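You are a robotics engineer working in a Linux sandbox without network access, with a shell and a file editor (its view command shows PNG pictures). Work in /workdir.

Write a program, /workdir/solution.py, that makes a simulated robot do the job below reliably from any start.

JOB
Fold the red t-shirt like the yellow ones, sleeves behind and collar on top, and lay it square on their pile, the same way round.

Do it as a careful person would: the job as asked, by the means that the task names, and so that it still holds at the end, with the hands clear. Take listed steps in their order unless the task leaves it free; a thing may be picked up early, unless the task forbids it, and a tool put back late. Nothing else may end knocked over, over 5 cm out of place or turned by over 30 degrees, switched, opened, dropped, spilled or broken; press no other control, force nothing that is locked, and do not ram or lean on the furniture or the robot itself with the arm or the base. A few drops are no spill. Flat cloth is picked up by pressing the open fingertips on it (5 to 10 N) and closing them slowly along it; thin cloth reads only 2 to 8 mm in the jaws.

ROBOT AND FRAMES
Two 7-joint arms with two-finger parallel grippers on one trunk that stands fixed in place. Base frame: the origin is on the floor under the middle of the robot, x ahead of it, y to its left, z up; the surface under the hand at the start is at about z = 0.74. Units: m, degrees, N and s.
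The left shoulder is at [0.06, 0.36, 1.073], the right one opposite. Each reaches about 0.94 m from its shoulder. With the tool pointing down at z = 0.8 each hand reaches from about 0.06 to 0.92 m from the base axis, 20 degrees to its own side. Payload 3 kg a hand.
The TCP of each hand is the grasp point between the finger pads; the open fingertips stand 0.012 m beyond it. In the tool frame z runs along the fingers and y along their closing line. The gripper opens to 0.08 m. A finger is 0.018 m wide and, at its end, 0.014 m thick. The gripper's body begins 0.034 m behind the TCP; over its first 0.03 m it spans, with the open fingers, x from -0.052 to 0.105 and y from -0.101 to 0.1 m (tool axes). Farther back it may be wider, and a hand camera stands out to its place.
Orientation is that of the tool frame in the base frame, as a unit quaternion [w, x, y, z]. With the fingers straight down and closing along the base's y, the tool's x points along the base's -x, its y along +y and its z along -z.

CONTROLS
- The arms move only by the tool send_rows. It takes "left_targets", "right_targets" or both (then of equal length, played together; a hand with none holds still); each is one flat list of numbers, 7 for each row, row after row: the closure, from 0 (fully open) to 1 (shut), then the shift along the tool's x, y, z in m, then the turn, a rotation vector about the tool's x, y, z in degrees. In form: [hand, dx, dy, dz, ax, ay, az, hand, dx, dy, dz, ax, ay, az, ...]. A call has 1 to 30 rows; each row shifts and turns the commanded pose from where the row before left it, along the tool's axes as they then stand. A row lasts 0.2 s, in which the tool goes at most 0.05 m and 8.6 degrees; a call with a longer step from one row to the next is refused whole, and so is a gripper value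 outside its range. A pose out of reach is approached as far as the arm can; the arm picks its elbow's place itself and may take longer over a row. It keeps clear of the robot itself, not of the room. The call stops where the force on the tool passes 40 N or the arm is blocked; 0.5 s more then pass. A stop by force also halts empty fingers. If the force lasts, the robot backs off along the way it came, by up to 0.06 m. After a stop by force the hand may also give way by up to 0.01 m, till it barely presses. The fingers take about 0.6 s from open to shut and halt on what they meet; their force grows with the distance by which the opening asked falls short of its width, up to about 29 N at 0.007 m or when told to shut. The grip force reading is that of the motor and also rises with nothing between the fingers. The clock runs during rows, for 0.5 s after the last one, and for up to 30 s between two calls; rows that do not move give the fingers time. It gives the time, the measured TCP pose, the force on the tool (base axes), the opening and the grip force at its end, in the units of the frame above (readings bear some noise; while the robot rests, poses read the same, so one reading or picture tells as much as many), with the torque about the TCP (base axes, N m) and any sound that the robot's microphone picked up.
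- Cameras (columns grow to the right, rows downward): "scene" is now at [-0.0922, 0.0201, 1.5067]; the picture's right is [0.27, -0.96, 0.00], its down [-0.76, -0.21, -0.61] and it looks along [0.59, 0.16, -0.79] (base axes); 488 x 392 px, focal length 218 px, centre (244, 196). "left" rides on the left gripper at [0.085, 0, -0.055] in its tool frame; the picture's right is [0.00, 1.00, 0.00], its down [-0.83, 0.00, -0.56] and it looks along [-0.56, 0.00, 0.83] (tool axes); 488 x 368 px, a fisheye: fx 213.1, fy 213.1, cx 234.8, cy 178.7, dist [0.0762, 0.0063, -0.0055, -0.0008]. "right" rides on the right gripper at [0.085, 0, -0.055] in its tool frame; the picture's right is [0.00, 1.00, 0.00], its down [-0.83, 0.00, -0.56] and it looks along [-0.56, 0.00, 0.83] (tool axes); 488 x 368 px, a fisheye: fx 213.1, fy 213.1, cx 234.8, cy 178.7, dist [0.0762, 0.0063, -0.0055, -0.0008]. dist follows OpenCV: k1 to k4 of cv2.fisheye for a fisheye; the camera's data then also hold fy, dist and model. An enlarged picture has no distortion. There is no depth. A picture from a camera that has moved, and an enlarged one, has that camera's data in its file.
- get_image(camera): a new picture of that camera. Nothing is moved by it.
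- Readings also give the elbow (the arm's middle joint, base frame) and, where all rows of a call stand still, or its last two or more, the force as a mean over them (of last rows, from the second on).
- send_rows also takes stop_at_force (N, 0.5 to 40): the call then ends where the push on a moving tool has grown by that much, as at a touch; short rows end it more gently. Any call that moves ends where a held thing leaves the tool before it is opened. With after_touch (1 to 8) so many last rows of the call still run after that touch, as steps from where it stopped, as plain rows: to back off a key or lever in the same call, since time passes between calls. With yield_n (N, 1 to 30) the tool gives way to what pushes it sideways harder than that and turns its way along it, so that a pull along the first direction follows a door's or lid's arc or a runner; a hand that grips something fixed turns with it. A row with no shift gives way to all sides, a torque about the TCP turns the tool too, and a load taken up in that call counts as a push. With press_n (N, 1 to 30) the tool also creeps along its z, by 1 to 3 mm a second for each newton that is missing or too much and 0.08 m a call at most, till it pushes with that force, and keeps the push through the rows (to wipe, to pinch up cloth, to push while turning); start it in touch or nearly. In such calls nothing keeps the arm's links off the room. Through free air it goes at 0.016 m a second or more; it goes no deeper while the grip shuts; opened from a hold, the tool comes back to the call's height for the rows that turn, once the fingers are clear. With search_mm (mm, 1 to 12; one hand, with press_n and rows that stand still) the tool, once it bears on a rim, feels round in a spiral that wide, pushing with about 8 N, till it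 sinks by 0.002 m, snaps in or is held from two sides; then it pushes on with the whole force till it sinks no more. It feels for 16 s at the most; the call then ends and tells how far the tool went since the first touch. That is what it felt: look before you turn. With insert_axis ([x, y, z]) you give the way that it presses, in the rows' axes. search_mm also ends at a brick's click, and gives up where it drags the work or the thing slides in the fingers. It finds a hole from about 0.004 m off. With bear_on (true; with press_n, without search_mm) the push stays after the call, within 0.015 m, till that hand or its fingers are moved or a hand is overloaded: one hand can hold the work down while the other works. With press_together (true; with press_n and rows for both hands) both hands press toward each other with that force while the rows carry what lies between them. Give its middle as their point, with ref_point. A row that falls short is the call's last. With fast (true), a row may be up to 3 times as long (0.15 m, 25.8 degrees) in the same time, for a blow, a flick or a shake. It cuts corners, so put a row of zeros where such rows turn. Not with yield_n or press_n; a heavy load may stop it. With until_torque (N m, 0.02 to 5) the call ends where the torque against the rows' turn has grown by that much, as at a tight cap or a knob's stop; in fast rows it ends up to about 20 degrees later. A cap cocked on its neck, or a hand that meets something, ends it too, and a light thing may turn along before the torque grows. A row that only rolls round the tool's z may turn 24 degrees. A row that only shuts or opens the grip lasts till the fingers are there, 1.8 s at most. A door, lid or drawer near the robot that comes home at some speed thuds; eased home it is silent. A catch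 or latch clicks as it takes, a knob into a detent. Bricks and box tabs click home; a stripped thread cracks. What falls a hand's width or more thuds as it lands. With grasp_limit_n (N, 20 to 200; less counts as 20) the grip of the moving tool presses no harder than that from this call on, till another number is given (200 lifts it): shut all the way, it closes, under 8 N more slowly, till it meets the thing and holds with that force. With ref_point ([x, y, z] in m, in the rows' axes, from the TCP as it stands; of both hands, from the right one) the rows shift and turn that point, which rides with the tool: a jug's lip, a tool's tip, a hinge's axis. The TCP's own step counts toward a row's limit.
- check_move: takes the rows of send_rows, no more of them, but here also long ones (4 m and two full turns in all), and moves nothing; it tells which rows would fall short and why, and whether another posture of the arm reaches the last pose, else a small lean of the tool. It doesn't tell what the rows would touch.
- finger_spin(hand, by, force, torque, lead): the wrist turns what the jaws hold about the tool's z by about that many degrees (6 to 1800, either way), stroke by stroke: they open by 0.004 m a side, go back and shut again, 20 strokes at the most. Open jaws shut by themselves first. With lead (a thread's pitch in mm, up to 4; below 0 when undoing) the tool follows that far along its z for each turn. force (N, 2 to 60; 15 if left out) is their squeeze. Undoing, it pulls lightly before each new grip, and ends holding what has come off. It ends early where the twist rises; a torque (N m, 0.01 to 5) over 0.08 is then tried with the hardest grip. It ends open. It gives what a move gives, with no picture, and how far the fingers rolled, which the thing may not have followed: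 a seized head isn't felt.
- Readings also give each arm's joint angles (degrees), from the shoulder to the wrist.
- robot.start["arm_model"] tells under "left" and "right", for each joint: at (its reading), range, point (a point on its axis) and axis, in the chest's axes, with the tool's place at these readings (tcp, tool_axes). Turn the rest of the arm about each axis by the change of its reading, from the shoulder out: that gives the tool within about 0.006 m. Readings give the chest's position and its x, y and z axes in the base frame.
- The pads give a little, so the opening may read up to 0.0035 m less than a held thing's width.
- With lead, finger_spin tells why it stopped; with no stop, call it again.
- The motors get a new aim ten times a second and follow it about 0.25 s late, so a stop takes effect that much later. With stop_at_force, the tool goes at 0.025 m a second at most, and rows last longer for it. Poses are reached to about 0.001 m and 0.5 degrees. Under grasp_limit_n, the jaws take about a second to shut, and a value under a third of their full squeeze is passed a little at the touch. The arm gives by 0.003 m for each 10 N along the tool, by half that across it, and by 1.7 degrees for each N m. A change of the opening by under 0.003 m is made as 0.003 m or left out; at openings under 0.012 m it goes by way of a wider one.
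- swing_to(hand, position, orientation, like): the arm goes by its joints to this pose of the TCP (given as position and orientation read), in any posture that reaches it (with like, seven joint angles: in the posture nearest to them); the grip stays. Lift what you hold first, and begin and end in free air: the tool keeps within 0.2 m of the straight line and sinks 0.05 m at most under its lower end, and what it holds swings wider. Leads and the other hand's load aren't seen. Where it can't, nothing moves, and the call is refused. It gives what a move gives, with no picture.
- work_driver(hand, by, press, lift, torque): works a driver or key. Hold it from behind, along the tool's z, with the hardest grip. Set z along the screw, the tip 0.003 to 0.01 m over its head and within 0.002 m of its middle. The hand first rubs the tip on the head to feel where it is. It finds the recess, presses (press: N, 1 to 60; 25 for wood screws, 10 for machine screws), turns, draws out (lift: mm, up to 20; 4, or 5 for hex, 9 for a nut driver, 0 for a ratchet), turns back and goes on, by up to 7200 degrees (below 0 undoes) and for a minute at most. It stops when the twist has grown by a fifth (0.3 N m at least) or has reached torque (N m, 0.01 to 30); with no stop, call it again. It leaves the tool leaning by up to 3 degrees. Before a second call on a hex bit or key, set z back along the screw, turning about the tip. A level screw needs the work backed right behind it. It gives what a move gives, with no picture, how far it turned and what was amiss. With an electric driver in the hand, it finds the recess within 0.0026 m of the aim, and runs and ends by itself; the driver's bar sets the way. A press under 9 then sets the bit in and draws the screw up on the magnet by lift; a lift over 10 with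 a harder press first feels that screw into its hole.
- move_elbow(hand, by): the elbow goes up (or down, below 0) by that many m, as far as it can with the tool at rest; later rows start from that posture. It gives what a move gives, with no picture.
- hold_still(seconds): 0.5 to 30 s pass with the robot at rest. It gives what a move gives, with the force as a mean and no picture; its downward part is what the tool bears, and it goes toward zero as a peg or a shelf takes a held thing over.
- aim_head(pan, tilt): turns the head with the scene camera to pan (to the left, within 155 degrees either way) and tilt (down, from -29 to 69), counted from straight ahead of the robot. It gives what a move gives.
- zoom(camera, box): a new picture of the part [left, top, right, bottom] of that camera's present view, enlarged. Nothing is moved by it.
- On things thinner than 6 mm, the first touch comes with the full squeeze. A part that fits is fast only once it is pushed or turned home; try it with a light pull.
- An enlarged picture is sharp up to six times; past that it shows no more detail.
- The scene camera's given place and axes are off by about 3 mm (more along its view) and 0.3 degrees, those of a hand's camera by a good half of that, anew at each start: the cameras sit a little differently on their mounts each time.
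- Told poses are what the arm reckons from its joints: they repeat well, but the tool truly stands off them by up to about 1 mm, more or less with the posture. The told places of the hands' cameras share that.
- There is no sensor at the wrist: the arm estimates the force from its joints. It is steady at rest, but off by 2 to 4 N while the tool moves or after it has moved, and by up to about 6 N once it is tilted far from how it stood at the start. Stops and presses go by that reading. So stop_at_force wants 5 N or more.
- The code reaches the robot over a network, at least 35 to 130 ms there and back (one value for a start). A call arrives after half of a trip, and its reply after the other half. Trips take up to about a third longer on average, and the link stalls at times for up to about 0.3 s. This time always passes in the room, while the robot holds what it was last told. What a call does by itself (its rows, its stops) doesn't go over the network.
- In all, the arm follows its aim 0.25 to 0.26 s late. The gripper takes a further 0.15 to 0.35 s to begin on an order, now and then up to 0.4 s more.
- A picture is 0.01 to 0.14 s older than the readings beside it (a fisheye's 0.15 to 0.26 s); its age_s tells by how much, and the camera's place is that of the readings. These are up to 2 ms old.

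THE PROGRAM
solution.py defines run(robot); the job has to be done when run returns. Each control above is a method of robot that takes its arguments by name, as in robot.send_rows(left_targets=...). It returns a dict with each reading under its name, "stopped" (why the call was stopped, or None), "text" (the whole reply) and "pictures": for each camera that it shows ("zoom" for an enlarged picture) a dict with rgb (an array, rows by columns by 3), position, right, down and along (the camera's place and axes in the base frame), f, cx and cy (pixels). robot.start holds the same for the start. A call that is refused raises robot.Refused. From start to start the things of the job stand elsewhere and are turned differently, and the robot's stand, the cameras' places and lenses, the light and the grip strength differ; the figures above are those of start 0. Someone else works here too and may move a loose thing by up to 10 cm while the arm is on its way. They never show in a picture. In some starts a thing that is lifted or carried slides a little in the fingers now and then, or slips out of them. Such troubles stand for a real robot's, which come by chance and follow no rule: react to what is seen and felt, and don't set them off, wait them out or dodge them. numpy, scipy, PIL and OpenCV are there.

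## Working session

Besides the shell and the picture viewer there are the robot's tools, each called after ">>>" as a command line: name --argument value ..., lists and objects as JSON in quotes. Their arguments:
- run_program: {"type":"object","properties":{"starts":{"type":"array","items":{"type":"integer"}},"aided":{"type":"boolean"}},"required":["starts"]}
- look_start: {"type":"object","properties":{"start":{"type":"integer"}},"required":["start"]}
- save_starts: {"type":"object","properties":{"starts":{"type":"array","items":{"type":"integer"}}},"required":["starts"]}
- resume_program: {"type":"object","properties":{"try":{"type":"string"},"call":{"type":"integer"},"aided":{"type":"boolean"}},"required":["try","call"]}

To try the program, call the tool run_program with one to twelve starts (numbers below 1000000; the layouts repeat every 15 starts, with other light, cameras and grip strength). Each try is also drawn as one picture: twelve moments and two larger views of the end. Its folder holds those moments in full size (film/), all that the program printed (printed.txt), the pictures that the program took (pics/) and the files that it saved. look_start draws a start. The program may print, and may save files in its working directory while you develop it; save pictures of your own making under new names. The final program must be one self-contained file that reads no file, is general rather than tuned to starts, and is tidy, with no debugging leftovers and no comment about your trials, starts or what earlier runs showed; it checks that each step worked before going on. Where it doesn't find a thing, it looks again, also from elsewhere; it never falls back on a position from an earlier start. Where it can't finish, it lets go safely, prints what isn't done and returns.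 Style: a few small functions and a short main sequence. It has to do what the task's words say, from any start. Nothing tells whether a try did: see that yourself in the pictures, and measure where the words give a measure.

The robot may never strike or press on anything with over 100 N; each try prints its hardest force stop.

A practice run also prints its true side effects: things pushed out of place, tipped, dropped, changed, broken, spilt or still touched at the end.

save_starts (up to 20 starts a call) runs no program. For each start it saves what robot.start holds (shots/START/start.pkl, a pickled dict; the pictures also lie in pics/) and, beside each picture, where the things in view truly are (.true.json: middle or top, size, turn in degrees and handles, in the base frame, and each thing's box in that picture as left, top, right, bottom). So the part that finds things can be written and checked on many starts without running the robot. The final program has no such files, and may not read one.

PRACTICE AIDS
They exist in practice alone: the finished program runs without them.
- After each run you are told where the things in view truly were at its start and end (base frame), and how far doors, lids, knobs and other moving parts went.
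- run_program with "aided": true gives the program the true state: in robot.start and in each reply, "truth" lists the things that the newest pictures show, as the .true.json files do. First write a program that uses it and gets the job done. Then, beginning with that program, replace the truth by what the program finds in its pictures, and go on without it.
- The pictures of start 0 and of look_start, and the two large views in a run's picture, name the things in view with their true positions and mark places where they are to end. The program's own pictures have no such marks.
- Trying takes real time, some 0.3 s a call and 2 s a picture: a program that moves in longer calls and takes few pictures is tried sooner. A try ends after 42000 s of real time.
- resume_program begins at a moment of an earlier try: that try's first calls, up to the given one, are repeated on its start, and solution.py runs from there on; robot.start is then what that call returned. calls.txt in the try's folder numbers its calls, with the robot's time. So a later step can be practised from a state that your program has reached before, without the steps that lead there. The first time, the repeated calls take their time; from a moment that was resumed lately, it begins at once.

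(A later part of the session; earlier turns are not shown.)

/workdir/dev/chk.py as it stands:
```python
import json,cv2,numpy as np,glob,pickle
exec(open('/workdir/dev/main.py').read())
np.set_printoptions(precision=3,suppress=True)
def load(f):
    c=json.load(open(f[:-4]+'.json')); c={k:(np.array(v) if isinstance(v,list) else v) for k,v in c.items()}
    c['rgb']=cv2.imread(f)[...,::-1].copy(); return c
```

>>> run_program --starts '[119,134,149,105,120,95,100,101,102,91,93,99]' --aided true

```text
start 119: the program ran to its end; ended at 143 s after 87 calls; force stops 0; side effects: none; picture: runs/023_start119/film.png
truly, at the start (base frame, m): small red t-shirt middle [0.52, 0.033, 0.742], its own corners (two of the hem, then the upper outer ends) [[0.283, -0.126, 0.742], [0.294, 0.207, 0.742], [0.643, 0.282, 0.743], [0.627, -0.223, 0.743]], the middle of its top edge [0.723, 0.027, 0.742], 100% lying open; folded yellow t-shirt middle [0.565, -0.439, 0.771], turned -111.0 degrees; folded yellow t-shirt middle [0.574, -0.435, 0.75], turned -114.0 degrees
truly, at the end (base frame, m): small red t-shirt middle [0.554, -0.439, 0.794], its own corners (two of the hem, then the upper outer ends) [[0.65, -0.45, 0.792], [0.617, -0.498, 0.796], [0.608, -0.427, 0.797], [0.591, -0.443, 0.786]], the middle of its top edge [0.66, -0.482, 0.783], 28% lying open; folded yellow t-shirt middle [0.565, -0.439, 0.771], turned -111.0 degrees; folded yellow t-shirt middle [0.574, -0.435, 0.75], turned -114.0 degrees
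truly, parts that move: small spray bottle trigger turns from 0 (shut) to 20 (open) degrees: -0 at the start, -0 to -0 on the way, -0 at the end

start 134: the program ran to its end; ended at 140 s after 87 calls; force stops 0; side effects: none; picture: runs/023_start134/film.png
truly, at the start (base frame, m): small red t-shirt middle [0.52, 0.033, 0.742], its own corners (two of the hem, then the upper outer ends) [[0.283, -0.126, 0.742], [0.294, 0.207, 0.742], [0.643, 0.282, 0.743], [0.627, -0.223, 0.743]], the middle of its top edge [0.723, 0.027, 0.742], 100% lying open; folded yellow t-shirt middle [0.565, -0.439, 0.771], turned -111.0 degrees; folded yellow t-shirt middle [0.574, -0.435, 0.75], turned -114.0 degrees
truly, at the end (base frame, m): small red t-shirt middle [0.548, -0.434, 0.794], its own corners (two of the hem, then the upper outer ends) [[0.632, -0.449, 0.788], [0.612, -0.475, 0.788], [0.597, -0.422, 0.798], [0.581, -0.44, 0.786]], the middle of its top edge [0.66, -0.472, 0.783], 29% lying open; folded yellow t-shirt middle [0.565, -0.439, 0.771], turned -111.0 degrees; folded yellow t-shirt middle [0.574, -0.435, 0.75], turned -114.0 degrees
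truly, parts that move: small spray bottle trigger turns from 0 (shut) to 20 (open) degrees: -0 at the start, -0 to -0 on the way, -0 at the end

start 149: the program ran to its end; ended at 135 s after 87 calls; force stops 0; side effects: none; picture: runs/023_start149/film.png
truly, at the start (base frame, m): small red t-shirt middle [0.52, 0.033, 0.742], its own corners (two of the hem, then the upper outer ends) [[0.283, -0.126, 0.742], [0.294, 0.207, 0.742], [0.643, 0.282, 0.743], [0.627, -0.223, 0.743]], the middle of its top edge [0.723, 0.027, 0.742], 100% lying open; folded yellow t-shirt middle [0.565, -0.439, 0.771], turned -111.0 degrees; folded yellow t-shirt middle [0.574, -0.435, 0.75], turned -114.0 degrees
truly, at the end (base frame, m): small red t-shirt middle [0.556, -0.44, 0.794], its own corners (two of the hem, then the upper outer ends) [[0.651, -0.449, 0.792], [0.619, -0.494, 0.788], [0.609, -0.4, 0.804], [0.611, -0.409, 0.791]], the middle of its top edge [0.664, -0.485, 0.783], 28% lying open; folded yellow t-shirt middle [0.565, -0.439, 0.771], turned -111.0 degrees; folded yellow t-shirt middle [0.574, -0.435, 0.75], turned -114.0 degrees
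truly, parts that move: small spray bottle trigger turns from 0 (shut) to 20 (open) degrees: -0 at the start, -0 to -0 on the way, -0 at the end

start 105: the program ran to its end; ended at 148 s after 87 calls; force stops 0; side effects: none; picture: runs/023_start105/film.png
truly, at the start (base frame, m): small red t-shirt middle [0.537, 0.089, 0.742], its own corners (two of the hem, then the upper outer ends) [[0.328, -0.105, 0.742], [0.287, 0.225, 0.742], [0.62, 0.353, 0.743], [0.682, -0.147, 0.743]], the middle of its top edge [0.738, 0.114, 0.742], 100% lying open; folded yellow t-shirt middle [0.556, -0.371, 0.771], turned -105.0 degrees; folded yellow t-shirt middle [0.566, -0.371, 0.75], turned -107.0 degrees
truly, at the end (base frame, m): small red t-shirt middle [0.544, -0.364, 0.794], its own corners (two of the hem, then the upper outer ends) [[0.644, -0.357, 0.792], [0.615, -0.4, 0.789], [0.582, -0.328, 0.803], [0.579, -0.306, 0.79]], the middle of its top edge [0.652, -0.395, 0.783], 28% lying open; folded yellow t-shirt middle [0.556, -0.371, 0.771], turned -105.0 degrees; folded yellow t-shirt middle [0.566, -0.371, 0.75], turned -107.0 degrees
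truly, parts that move: small spray bottle trigger turns from 0 (shut) to 20 (open) degrees: -0 at the start, -0 to -0 on the way, -0 at the end

start 120: the program ran to its end; ended at 146 s after 87 calls; force stops 0; side effects: none; picture: runs/023_start120/film.png
truly, at the start (base frame, m): small red t-shirt middle [0.537, 0.089, 0.742], its own corners (two of the hem, then the upper outer ends) [[0.328, -0.105, 0.742], [0.287, 0.225, 0.742], [0.62, 0.354, 0.743], [0.682, -0.147, 0.743]], the middle of its top edge [0.738, 0.114, 0.742], 100% lying open; folded yellow t-shirt middle [0.556, -0.37, 0.771], turned -105.0 degrees; folded yellow t-shirt middle [0.566, -0.37, 0.75], turned -107.0 degrees; small spray bottle trigger middle [0.915, -0.581, 0.92], turned to -0.0 degrees (shut 0.0, open 20.0)
truly, at the end (base frame, m): small red t-shirt middle [0.545, -0.369, 0.794], its own corners (two of the hem, then the upper outer ends) [[0.635, -0.38, 0.796], [0.616, -0.436, 0.796], [0.588, -0.338, 0.798], [0.558, -0.423, 0.796]], the middle of its top edge [0.651, -0.399, 0.785], 27% lying open; folded yellow t-shirt middle [0.556, -0.37, 0.771], turned -105.0 degrees; folded yellow t-shirt middle [0.566, -0.37, 0.75], turned -107.0 degrees
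truly, parts that move: small spray bottle trigger turns from 0 (shut) to 20 (open) degrees: -0 at the start, -0 to -0 on the way, -0 at the end

start 95: the program ran to its end; ended at 150 s after 87 calls; force stops 0; side effects: none; picture: runs/023_start95/film.png
truly, at the start (base frame, m): small red t-shirt middle [0.526, -0.022, 0.742], its own corners (two of the hem, then the upper outer ends) [[0.31, -0.209, 0.742], [0.281, 0.123, 0.742], [0.618, 0.239, 0.743], [0.663, -0.263, 0.743]], the middle of its top edge [0.728, -0.004, 0.742], 100% lying open; folded yellow t-shirt middle [0.569, -0.475, 0.771], turned -80.0 degrees; folded yellow t-shirt middle [0.58, -0.463, 0.75], turned -83.0 degrees
truly, at the end (base frame, m): small red t-shirt middle [0.56, -0.479, 0.794], its own corners (two of the hem, then the upper outer ends) [[0.646, -0.437, 0.792], [0.641, -0.49, 0.789], [0.586, -0.426, 0.806], [0.58, -0.427, 0.79]], the middle of its top edge [0.677, -0.467, 0.783], 28% lying open; folded yellow t-shirt middle [0.569, -0.475, 0.771], turned -80.0 degrees; folded yellow t-shirt middle [0.58, -0.463, 0.75], turned -83.0 degrees
truly, parts that move: small spray bottle trigger turns from 0 (shut) to 20 (open) degrees: -0 at the start, -0 to -0 on the way, -0 at the end

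start 100: the program ran to its end; ended at 135 s after 87 calls; force stops 0; side effects: none; picture: runs/023_start100/film.png
truly, at the start (base frame, m): small red t-shirt middle [0.539, -0.004, 0.742], its own corners (two of the hem, then the upper outer ends) [[0.301, -0.161, 0.742], [0.315, 0.172, 0.742], [0.665, 0.243, 0.743], [0.643, -0.261, 0.743]], the middle of its top edge [0.742, -0.013, 0.742], 100% lying open; folded yellow t-shirt middle [0.395, -0.374, 0.771], turned -108.0 degrees; folded yellow t-shirt middle [0.404, -0.372, 0.75], turned -111.0 degrees
truly, at the end (base frame, m): small red t-shirt middle [0.385, -0.375, 0.795], its own corners (two of the hem, then the upper outer ends) [[0.481, -0.389, 0.792], [0.449, -0.424, 0.789], [0.432, -0.339, 0.806], [0.416, -0.313, 0.791]], the middle of its top edge [0.489, -0.421, 0.783], 27% lying open; folded yellow t-shirt middle [0.395, -0.374, 0.771], turned -108.0 degrees; folded yellow t-shirt middle [0.404, -0.372, 0.75], turned -111.0 degrees

start 101: the program ran to its end; ended at 146 s after 87 calls; force stops 0; side effects: none; picture: runs/023_start101/film.png
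truly, at the start (base frame, m): small red t-shirt middle [0.506, 0.029, 0.742], its own corners (two of the hem, then the upper outer ends) [[0.253, -0.102, 0.742], [0.301, 0.228, 0.742], [0.657, 0.262, 0.743], [0.583, -0.237, 0.743]], the middle of its top edge [0.707, -0.001, 0.742], 100% lying open; folded yellow t-shirt middle [0.439, -0.442, 0.771], turned -121.0 degrees; folded yellow t-shirt middle [0.447, -0.44, 0.75], turned -124.0 degrees
truly, at the end (base frame, m): small red t-shirt middle [0.428, -0.432, 0.793], its own corners (two of the hem, then the upper outer ends) [[0.509, -0.46, 0.793], [0.479, -0.512, 0.79], [0.479, -0.43, 0.797], [0.474, -0.338, 0.789]], the middle of its top edge [0.527, -0.494, 0.783], 29% lying open; folded yellow t-shirt middle [0.439, -0.443, 0.771], turned -121.0 degrees; folded yellow t-shirt middle [0.447, -0.44, 0.75], turned -124.0 degrees
truly, parts that move: small spray bottle trigger turns from 0 (shut) to 20 (open) degrees: -0 at the start, -0 to -0 on the way, -0 at the end

start 102: the program ran to its end; ended at 158 s after 93 calls; force stops 0; side effects: none; picture: runs/023_start102/film.png
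truly, at the start (base frame, m): small red t-shirt middle [0.599, 0.054, 0.742], its own corners (two of the hem, then the upper outer ends) [[0.374, -0.12, 0.742], [0.362, 0.212, 0.742], [0.705, 0.31, 0.743], [0.722, -0.194, 0.743]], the middle of its top edge [0.802, 0.061, 0.742], 100% lying open; folded yellow t-shirt middle [0.431, -0.438, 0.771], turned -79.0 degrees; folded yellow t-shirt middle [0.442, -0.425, 0.75], turned -81.0 degrees
truly, at the end (base frame, m): small red t-shirt middle [0.42, -0.435, 0.794], its own corners (two of the hem, then the upper outer ends) [[0.499, -0.406, 0.793], [0.505, -0.457, 0.79], [0.458, -0.395, 0.803], [0.379, -0.351, 0.793]], the middle of its top edge [0.53, -0.412, 0.783], 26% lying open; folded yellow t-shirt middle [0.431, -0.438, 0.771], turned -79.0 degrees; folded yellow t-shirt middle [0.442, -0.425, 0.75], turned -81.0 degrees

start 91: the program ran to its end; ended at 138 s after 86 calls; force stops 0; side effects: none; picture: runs/023_start91/film.png
truly, at the start (base frame, m): small red t-shirt middle [0.494, 0.025, 0.742], its own corners (two of the hem, then the upper outer ends) [[0.241, -0.106, 0.742], [0.289, 0.223, 0.742], [0.644, 0.258, 0.743], [0.571, -0.241, 0.743]], the middle of its top edge [0.695, -0.004, 0.742], 100% lying open; folded yellow t-shirt middle [0.403, -0.41, 0.771], turned -74.0 degrees; folded yellow t-shirt middle [0.413, -0.398, 0.75], turned -77.0 degrees
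truly, at the end (base frame, m): small red t-shirt middle [0.395, -0.42, 0.794], its own corners (two of the hem, then the upper outer ends) [[0.483, -0.389, 0.789], [0.475, -0.422, 0.788], [0.413, -0.362, 0.801], [0.387, -0.367, 0.791]], the middle of its top edge [0.509, -0.398, 0.783], 27% lying open; folded yellow t-shirt middle [0.403, -0.411, 0.771], turned -74.0 degrees; folded yellow t-shirt middle [0.413, -0.398, 0.75], turned -77.0 degrees

start 93: the program ran to its end; ended at 132 s after 87 calls; force stops 0; side effects: none; picture: runs/023_start93/film.png
truly, at the start (base frame, m): small red t-shirt middle [0.502, 0.029, 0.742], its own corners (two of the hem, then the upper outer ends) [[0.297, -0.17, 0.742], [0.249, 0.16, 0.742], [0.579, 0.296, 0.743], [0.653, -0.204, 0.743]], the middle of its top edge [0.703, 0.059, 0.742], 100% lying open; folded yellow t-shirt middle [0.522, -0.341, 0.771], turned -80.0 degrees; folded yellow t-shirt middle [0.532, -0.329, 0.75], turned -82.0 degrees
truly, at the end (base frame, m): small red t-shirt middle [0.516, -0.341, 0.794], its own corners (two of the hem, then the upper outer ends) [[0.609, -0.293, 0.796], [0.593, -0.352, 0.791], [0.555, -0.308, 0.8], [0.559, -0.308, 0.786]], the middle of its top edge [0.628, -0.329, 0.783], 27% lying open; folded yellow t-shirt middle [0.522, -0.341, 0.771], turned -80.0 degrees; folded yellow t-shirt middle [0.532, -0.329, 0.75], turned -82.0 degrees
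truly, parts that move: small spray bottle trigger turns from 0 (shut) to 20 (open) degrees: -0 at the start, -0 to -0 on the way, -0 at the end

start 99: the program ran to its end; ended at 143 s after 86 calls; force stops 0; side effects: none; picture: runs/023_start99/film.png
truly, at the start (base frame, m): small red t-shirt middle [0.536, -0.095, 0.742], its own corners (two of the hem, then the upper outer ends) [[0.307, -0.265, 0.742], [0.302, 0.068, 0.742], [0.647, 0.159, 0.743], [0.654, -0.346, 0.743]], the middle of its top edge [0.739, -0.092, 0.742], 100% lying open; folded yellow t-shirt middle [0.455, -0.49, 0.771], turned -66.0 degrees; folded yellow t-shirt middle [0.462, -0.483, 0.75], turned -68.0 degrees
truly, at the end (base frame, m): small red t-shirt middle [0.444, -0.493, 0.794], its own corners (two of the hem, then the upper outer ends) [[0.515, -0.446, 0.792], [0.541, -0.507, 0.79], [0.449, -0.431, 0.804], [0.43, -0.438, 0.79]], the middle of its top edge [0.553, -0.454, 0.783], 28% lying open; folded yellow t-shirt middle [0.455, -0.49, 0.771], turned -66.0 degrees; folded yellow t-shirt middle [0.462, -0.483, 0.75], turned -68.0 degrees
```

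```bash
cd /workdir; b=$(ls runs | tail -1 | cut -c1-3); echo $b; python3 dev/ends.py $b; python3 dev/tr.py $b | grep -E "folded|end" | cut -c1-20,90-; grep -H "Not done" runs/$b*/printed.txt; grep -H "FAILED" runs/$b*/log.txt | grep -v "changed by as much" | cut -c1-300; grep -H "^towed" runs/$b*/log.txt | cut -c6-22,55-220
```

```text
023
23_start100 edges fold/collar/right/left [ -2   2 -13  -1] size [234. 201.] yaw -5.1
23_start101 edges fold/collar/right/left [-6 -3  1 15] size [232. 203.] yaw -2.7
23_start102 edges fold/collar/right/left [0 1 6 6] size [231. 188.] yaw -2.3
23_start105 edges fold/collar/right/left [-4 -4 -3  7] size [228. 199.] yaw 0.6
23_start119 edges fold/collar/right/left [ -5   2 -12  -3] size [236. 197.] yaw -2.8
23_start120 edges fold/collar/right/left [-4 -3 -2  3] size [230. 194.] yaw -2.7
23_start134 edges fold/collar/right/left [ -8  -2 -11   1] size [235. 201.] yaw 1.9
23_start149 edges fold/collar/right/left [-2  2 -7  0] size [233. 196.] yaw -1.7
023_start91 edges fold/collar/right/left [ -3   6 -11  -3] size [238. 198.] yaw -5.4
023_start93 edges fold/collar/right/left [ 1  1 -3  5] size [230. 197.] yaw -3.3
023_start95 edges fold/collar/right/left [-1  2 -7  4] size [232. 200.] yaw -2.6
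023_start99 edges fold/collar/right/left [ 0  0 -8  2] size [229. 199.] yaw -2.5
23_start100 folded c    neck [108  -4]  hem [77 -7]    hem-neck [-31  -3]  top 0.779 z0.754 open 0.27
23_start100 end    c    neck [104 -16]  hem [77 -9]    hem-neck [-27   7]  top 0.817 z0.795 open 0.27
23_start101 folded c    neck [119  13]  hem [83 -9]    hem-neck [-36 -22]  top 0.777 z0.753 open 0.28
23_start101 end    c    neck [102   2]  hem [69 -9]    hem-neck [-33 -11]  top 0.817 z0.793 open 0.29
23_start102 folded c    neck [107   8]  hem [ 73 -16]  hem-neck [-34 -24]  top 0.777 z0.753 open 0.27
23_start102 end    c    neck [102   7]  hem [71 -7]    hem-neck [-31 -14]  top 0.82 z0.794 open 0.26
23_start105 folded c    neck [109  -4]  hem [81  0]    hem-neck [-28   4]  top 0.778 z0.753 open 0.28
23_start105 end    c    neck [99  2]    hem [73 12]    hem-neck [-26  10]  top 0.816 z0.794 open 0.28
23_start119 folded c    neck [112   5]  hem [77 -1]    hem-neck [-35  -6]  top 0.776 z0.753 open 0.28
23_start119 end    c    neck [104  -6]  hem [76 -8]    hem-neck [-28  -2]  top 0.816 z0.794 open 0.28
23_start120 folded c    neck [106   1]  hem [ 80 -19]  hem-neck [-26 -20]  top 0.775 z0.753 open 0.27
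23_start120 end    c    neck [99 -3]    hem [ 77 -19]  hem-neck [-22 -16]  top 0.816 z0.794 open 0.27
23_start134 folded c    neck [108   0]  hem [68 -3]    hem-neck [-40  -3]  top 0.777 z0.753 open 0.28
23_start134 end    c]   neck [101   3]  hem [61 -1]    hem-neck [-40  -4]  top 0.815 z0.794 open 0.29
23_start149 folded c    neck [112   0]  hem [77 -3]    hem-neck [-35  -3]  top 0.786 z0.754 open 0.28
23_start149 end    c    neck [109  -7]  hem [77 -5]    hem-neck [-32   2]  top 0.816 z0.794 open 0.28
023_start91 folded c    neck [110   1]  hem [79 -6]    hem-neck [-31  -7]  top 0.776 z0.753 open 0.28
023_start91 end    c    neck [105 -17]  hem [ 75 -16]  hem-neck [-30   1]  top 0.817 z0.794 open 0.27
023_start93 folded c    neck [107   4]  hem [79  8]    hem-neck [-28   4]  top 0.786 z0.754 open 0.27
023_start93 end    c    neck [106  -7]  hem [81  5]    hem-neck [-25  12]  top 0.821 z0.794 open 0.27
023_start95 folded c    neck [114  -1]  hem [76  0]    hem-neck [-38   1]  top 0.775 z0.753 open 0.28
023_start95 end    c    neck [108 -11]  hem [75 -2]    hem-neck [-33   9]  top 0.816 z0.794 open 0.28
023_start99 folded c    neck [114  12]  hem [ 85 -10]  hem-neck [-29 -22]  top 0.777 z0.754 open 0.28
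023_start99 end    c    neck [104  -7]  hem [ 72 -17]  hem-neck [-32 -10]  top 0.818 z0.794 open 0.28
023_start100/log.3 ]), np.float64(1.88069338303265)) from mid=[ 0.7    -0.2746] yaw=-19.8 L=0.230 W=0.191 to mid=[ 0.3939 -0.3744] yaw=-17.9 L=0.221 W=0.182
023_start101/log.56]), np.float64(3.9473826086546353)) from mid=[ 0.7638 -0.417 ] yaw=-34.9 L=0.234 W=0.201 to mid=[ 0.4383 -0.4393] yaw=-31.0 L=0.221 W=0.182
023_start102/log.69]), np.float64(-4.610249221709694)) from mid=[ 0.6536 -0.1885] yaw=15.9 L=0.225 W=0.179 to mid=[ 0.4302 -0.435 ] yaw=11.3 L=0.220 W=0.182
023_start105/log.87]), np.float64(-14.217510792469824)) from mid=[ 0.8365 -0.2222] yaw=-0.1 L=0.229 W=0.194 to mid=[ 0.5548 -0.3695] yaw=-14.3 L=0.223 W=0.184
023_start119/log.77]), np.float64(-27.97193681796398)) from mid=[ 0.8469 -0.2956] yaw=7.0 L=0.230 W=0.195 to mid=[ 0.5609 -0.4396] yaw=-20.9 L=0.223 W=0.185
023_start120/log.82]), np.float64(-13.614405669952106)) from mid=[ 0.8378 -0.2135] yaw=-0.7 L=0.225 W=0.191 to mid=[ 0.5538 -0.369 ] yaw=-14.3 L=0.222 W=0.183
023_start134/log.64]), np.float64(-27.871099125819313)) from mid=[ 0.8468 -0.2976] yaw=7.1 L=0.228 W=0.202 to mid=[ 0.5609 -0.4383] yaw=-20.8 L=0.222 W=0.183
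023_start149/log.58]), np.float64(-23.74889777449897)) from mid=[ 0.8417 -0.2736] yaw=2.8 L=0.229 W=0.194 to mid=[ 0.5638 -0.4376] yaw=-20.9 L=0.222 W=0.184
023_start91/log.t4]), np.float64(2.7968974154999273)) from mid=[ 0.5942 -0.1618] yaw=13.2 L=0.229 W=0.190 to mid=[ 0.4012 -0.4101] yaw=16.0 L=0.222 W=0.184
023_start93/log.t6]), np.float64(-12.572939617219959)) from mid=[ 0.7481 -0.1034] yaw=23.2 L=0.230 W=0.185 to mid=[ 0.5192 -0.3386] yaw=10.6 L=0.220 W=0.182
023_start95/log.t1]), np.float64(-2.0332817865727293)) from mid=[ 0.8004 -0.2501] yaw=12.0 L=0.231 W=0.193 to mid=[ 0.5699 -0.4752] yaw=10.0 L=0.221 W=0.185
023_start99/log.t6]), np.float64(-3.298005820789797)) from mid=[ 0.6139 -0.2112] yaw=28.0 L=0.228 W=0.195 to mid=[ 0.4539 -0.4911] yaw=24.7 L=0.220 W=0.182
```

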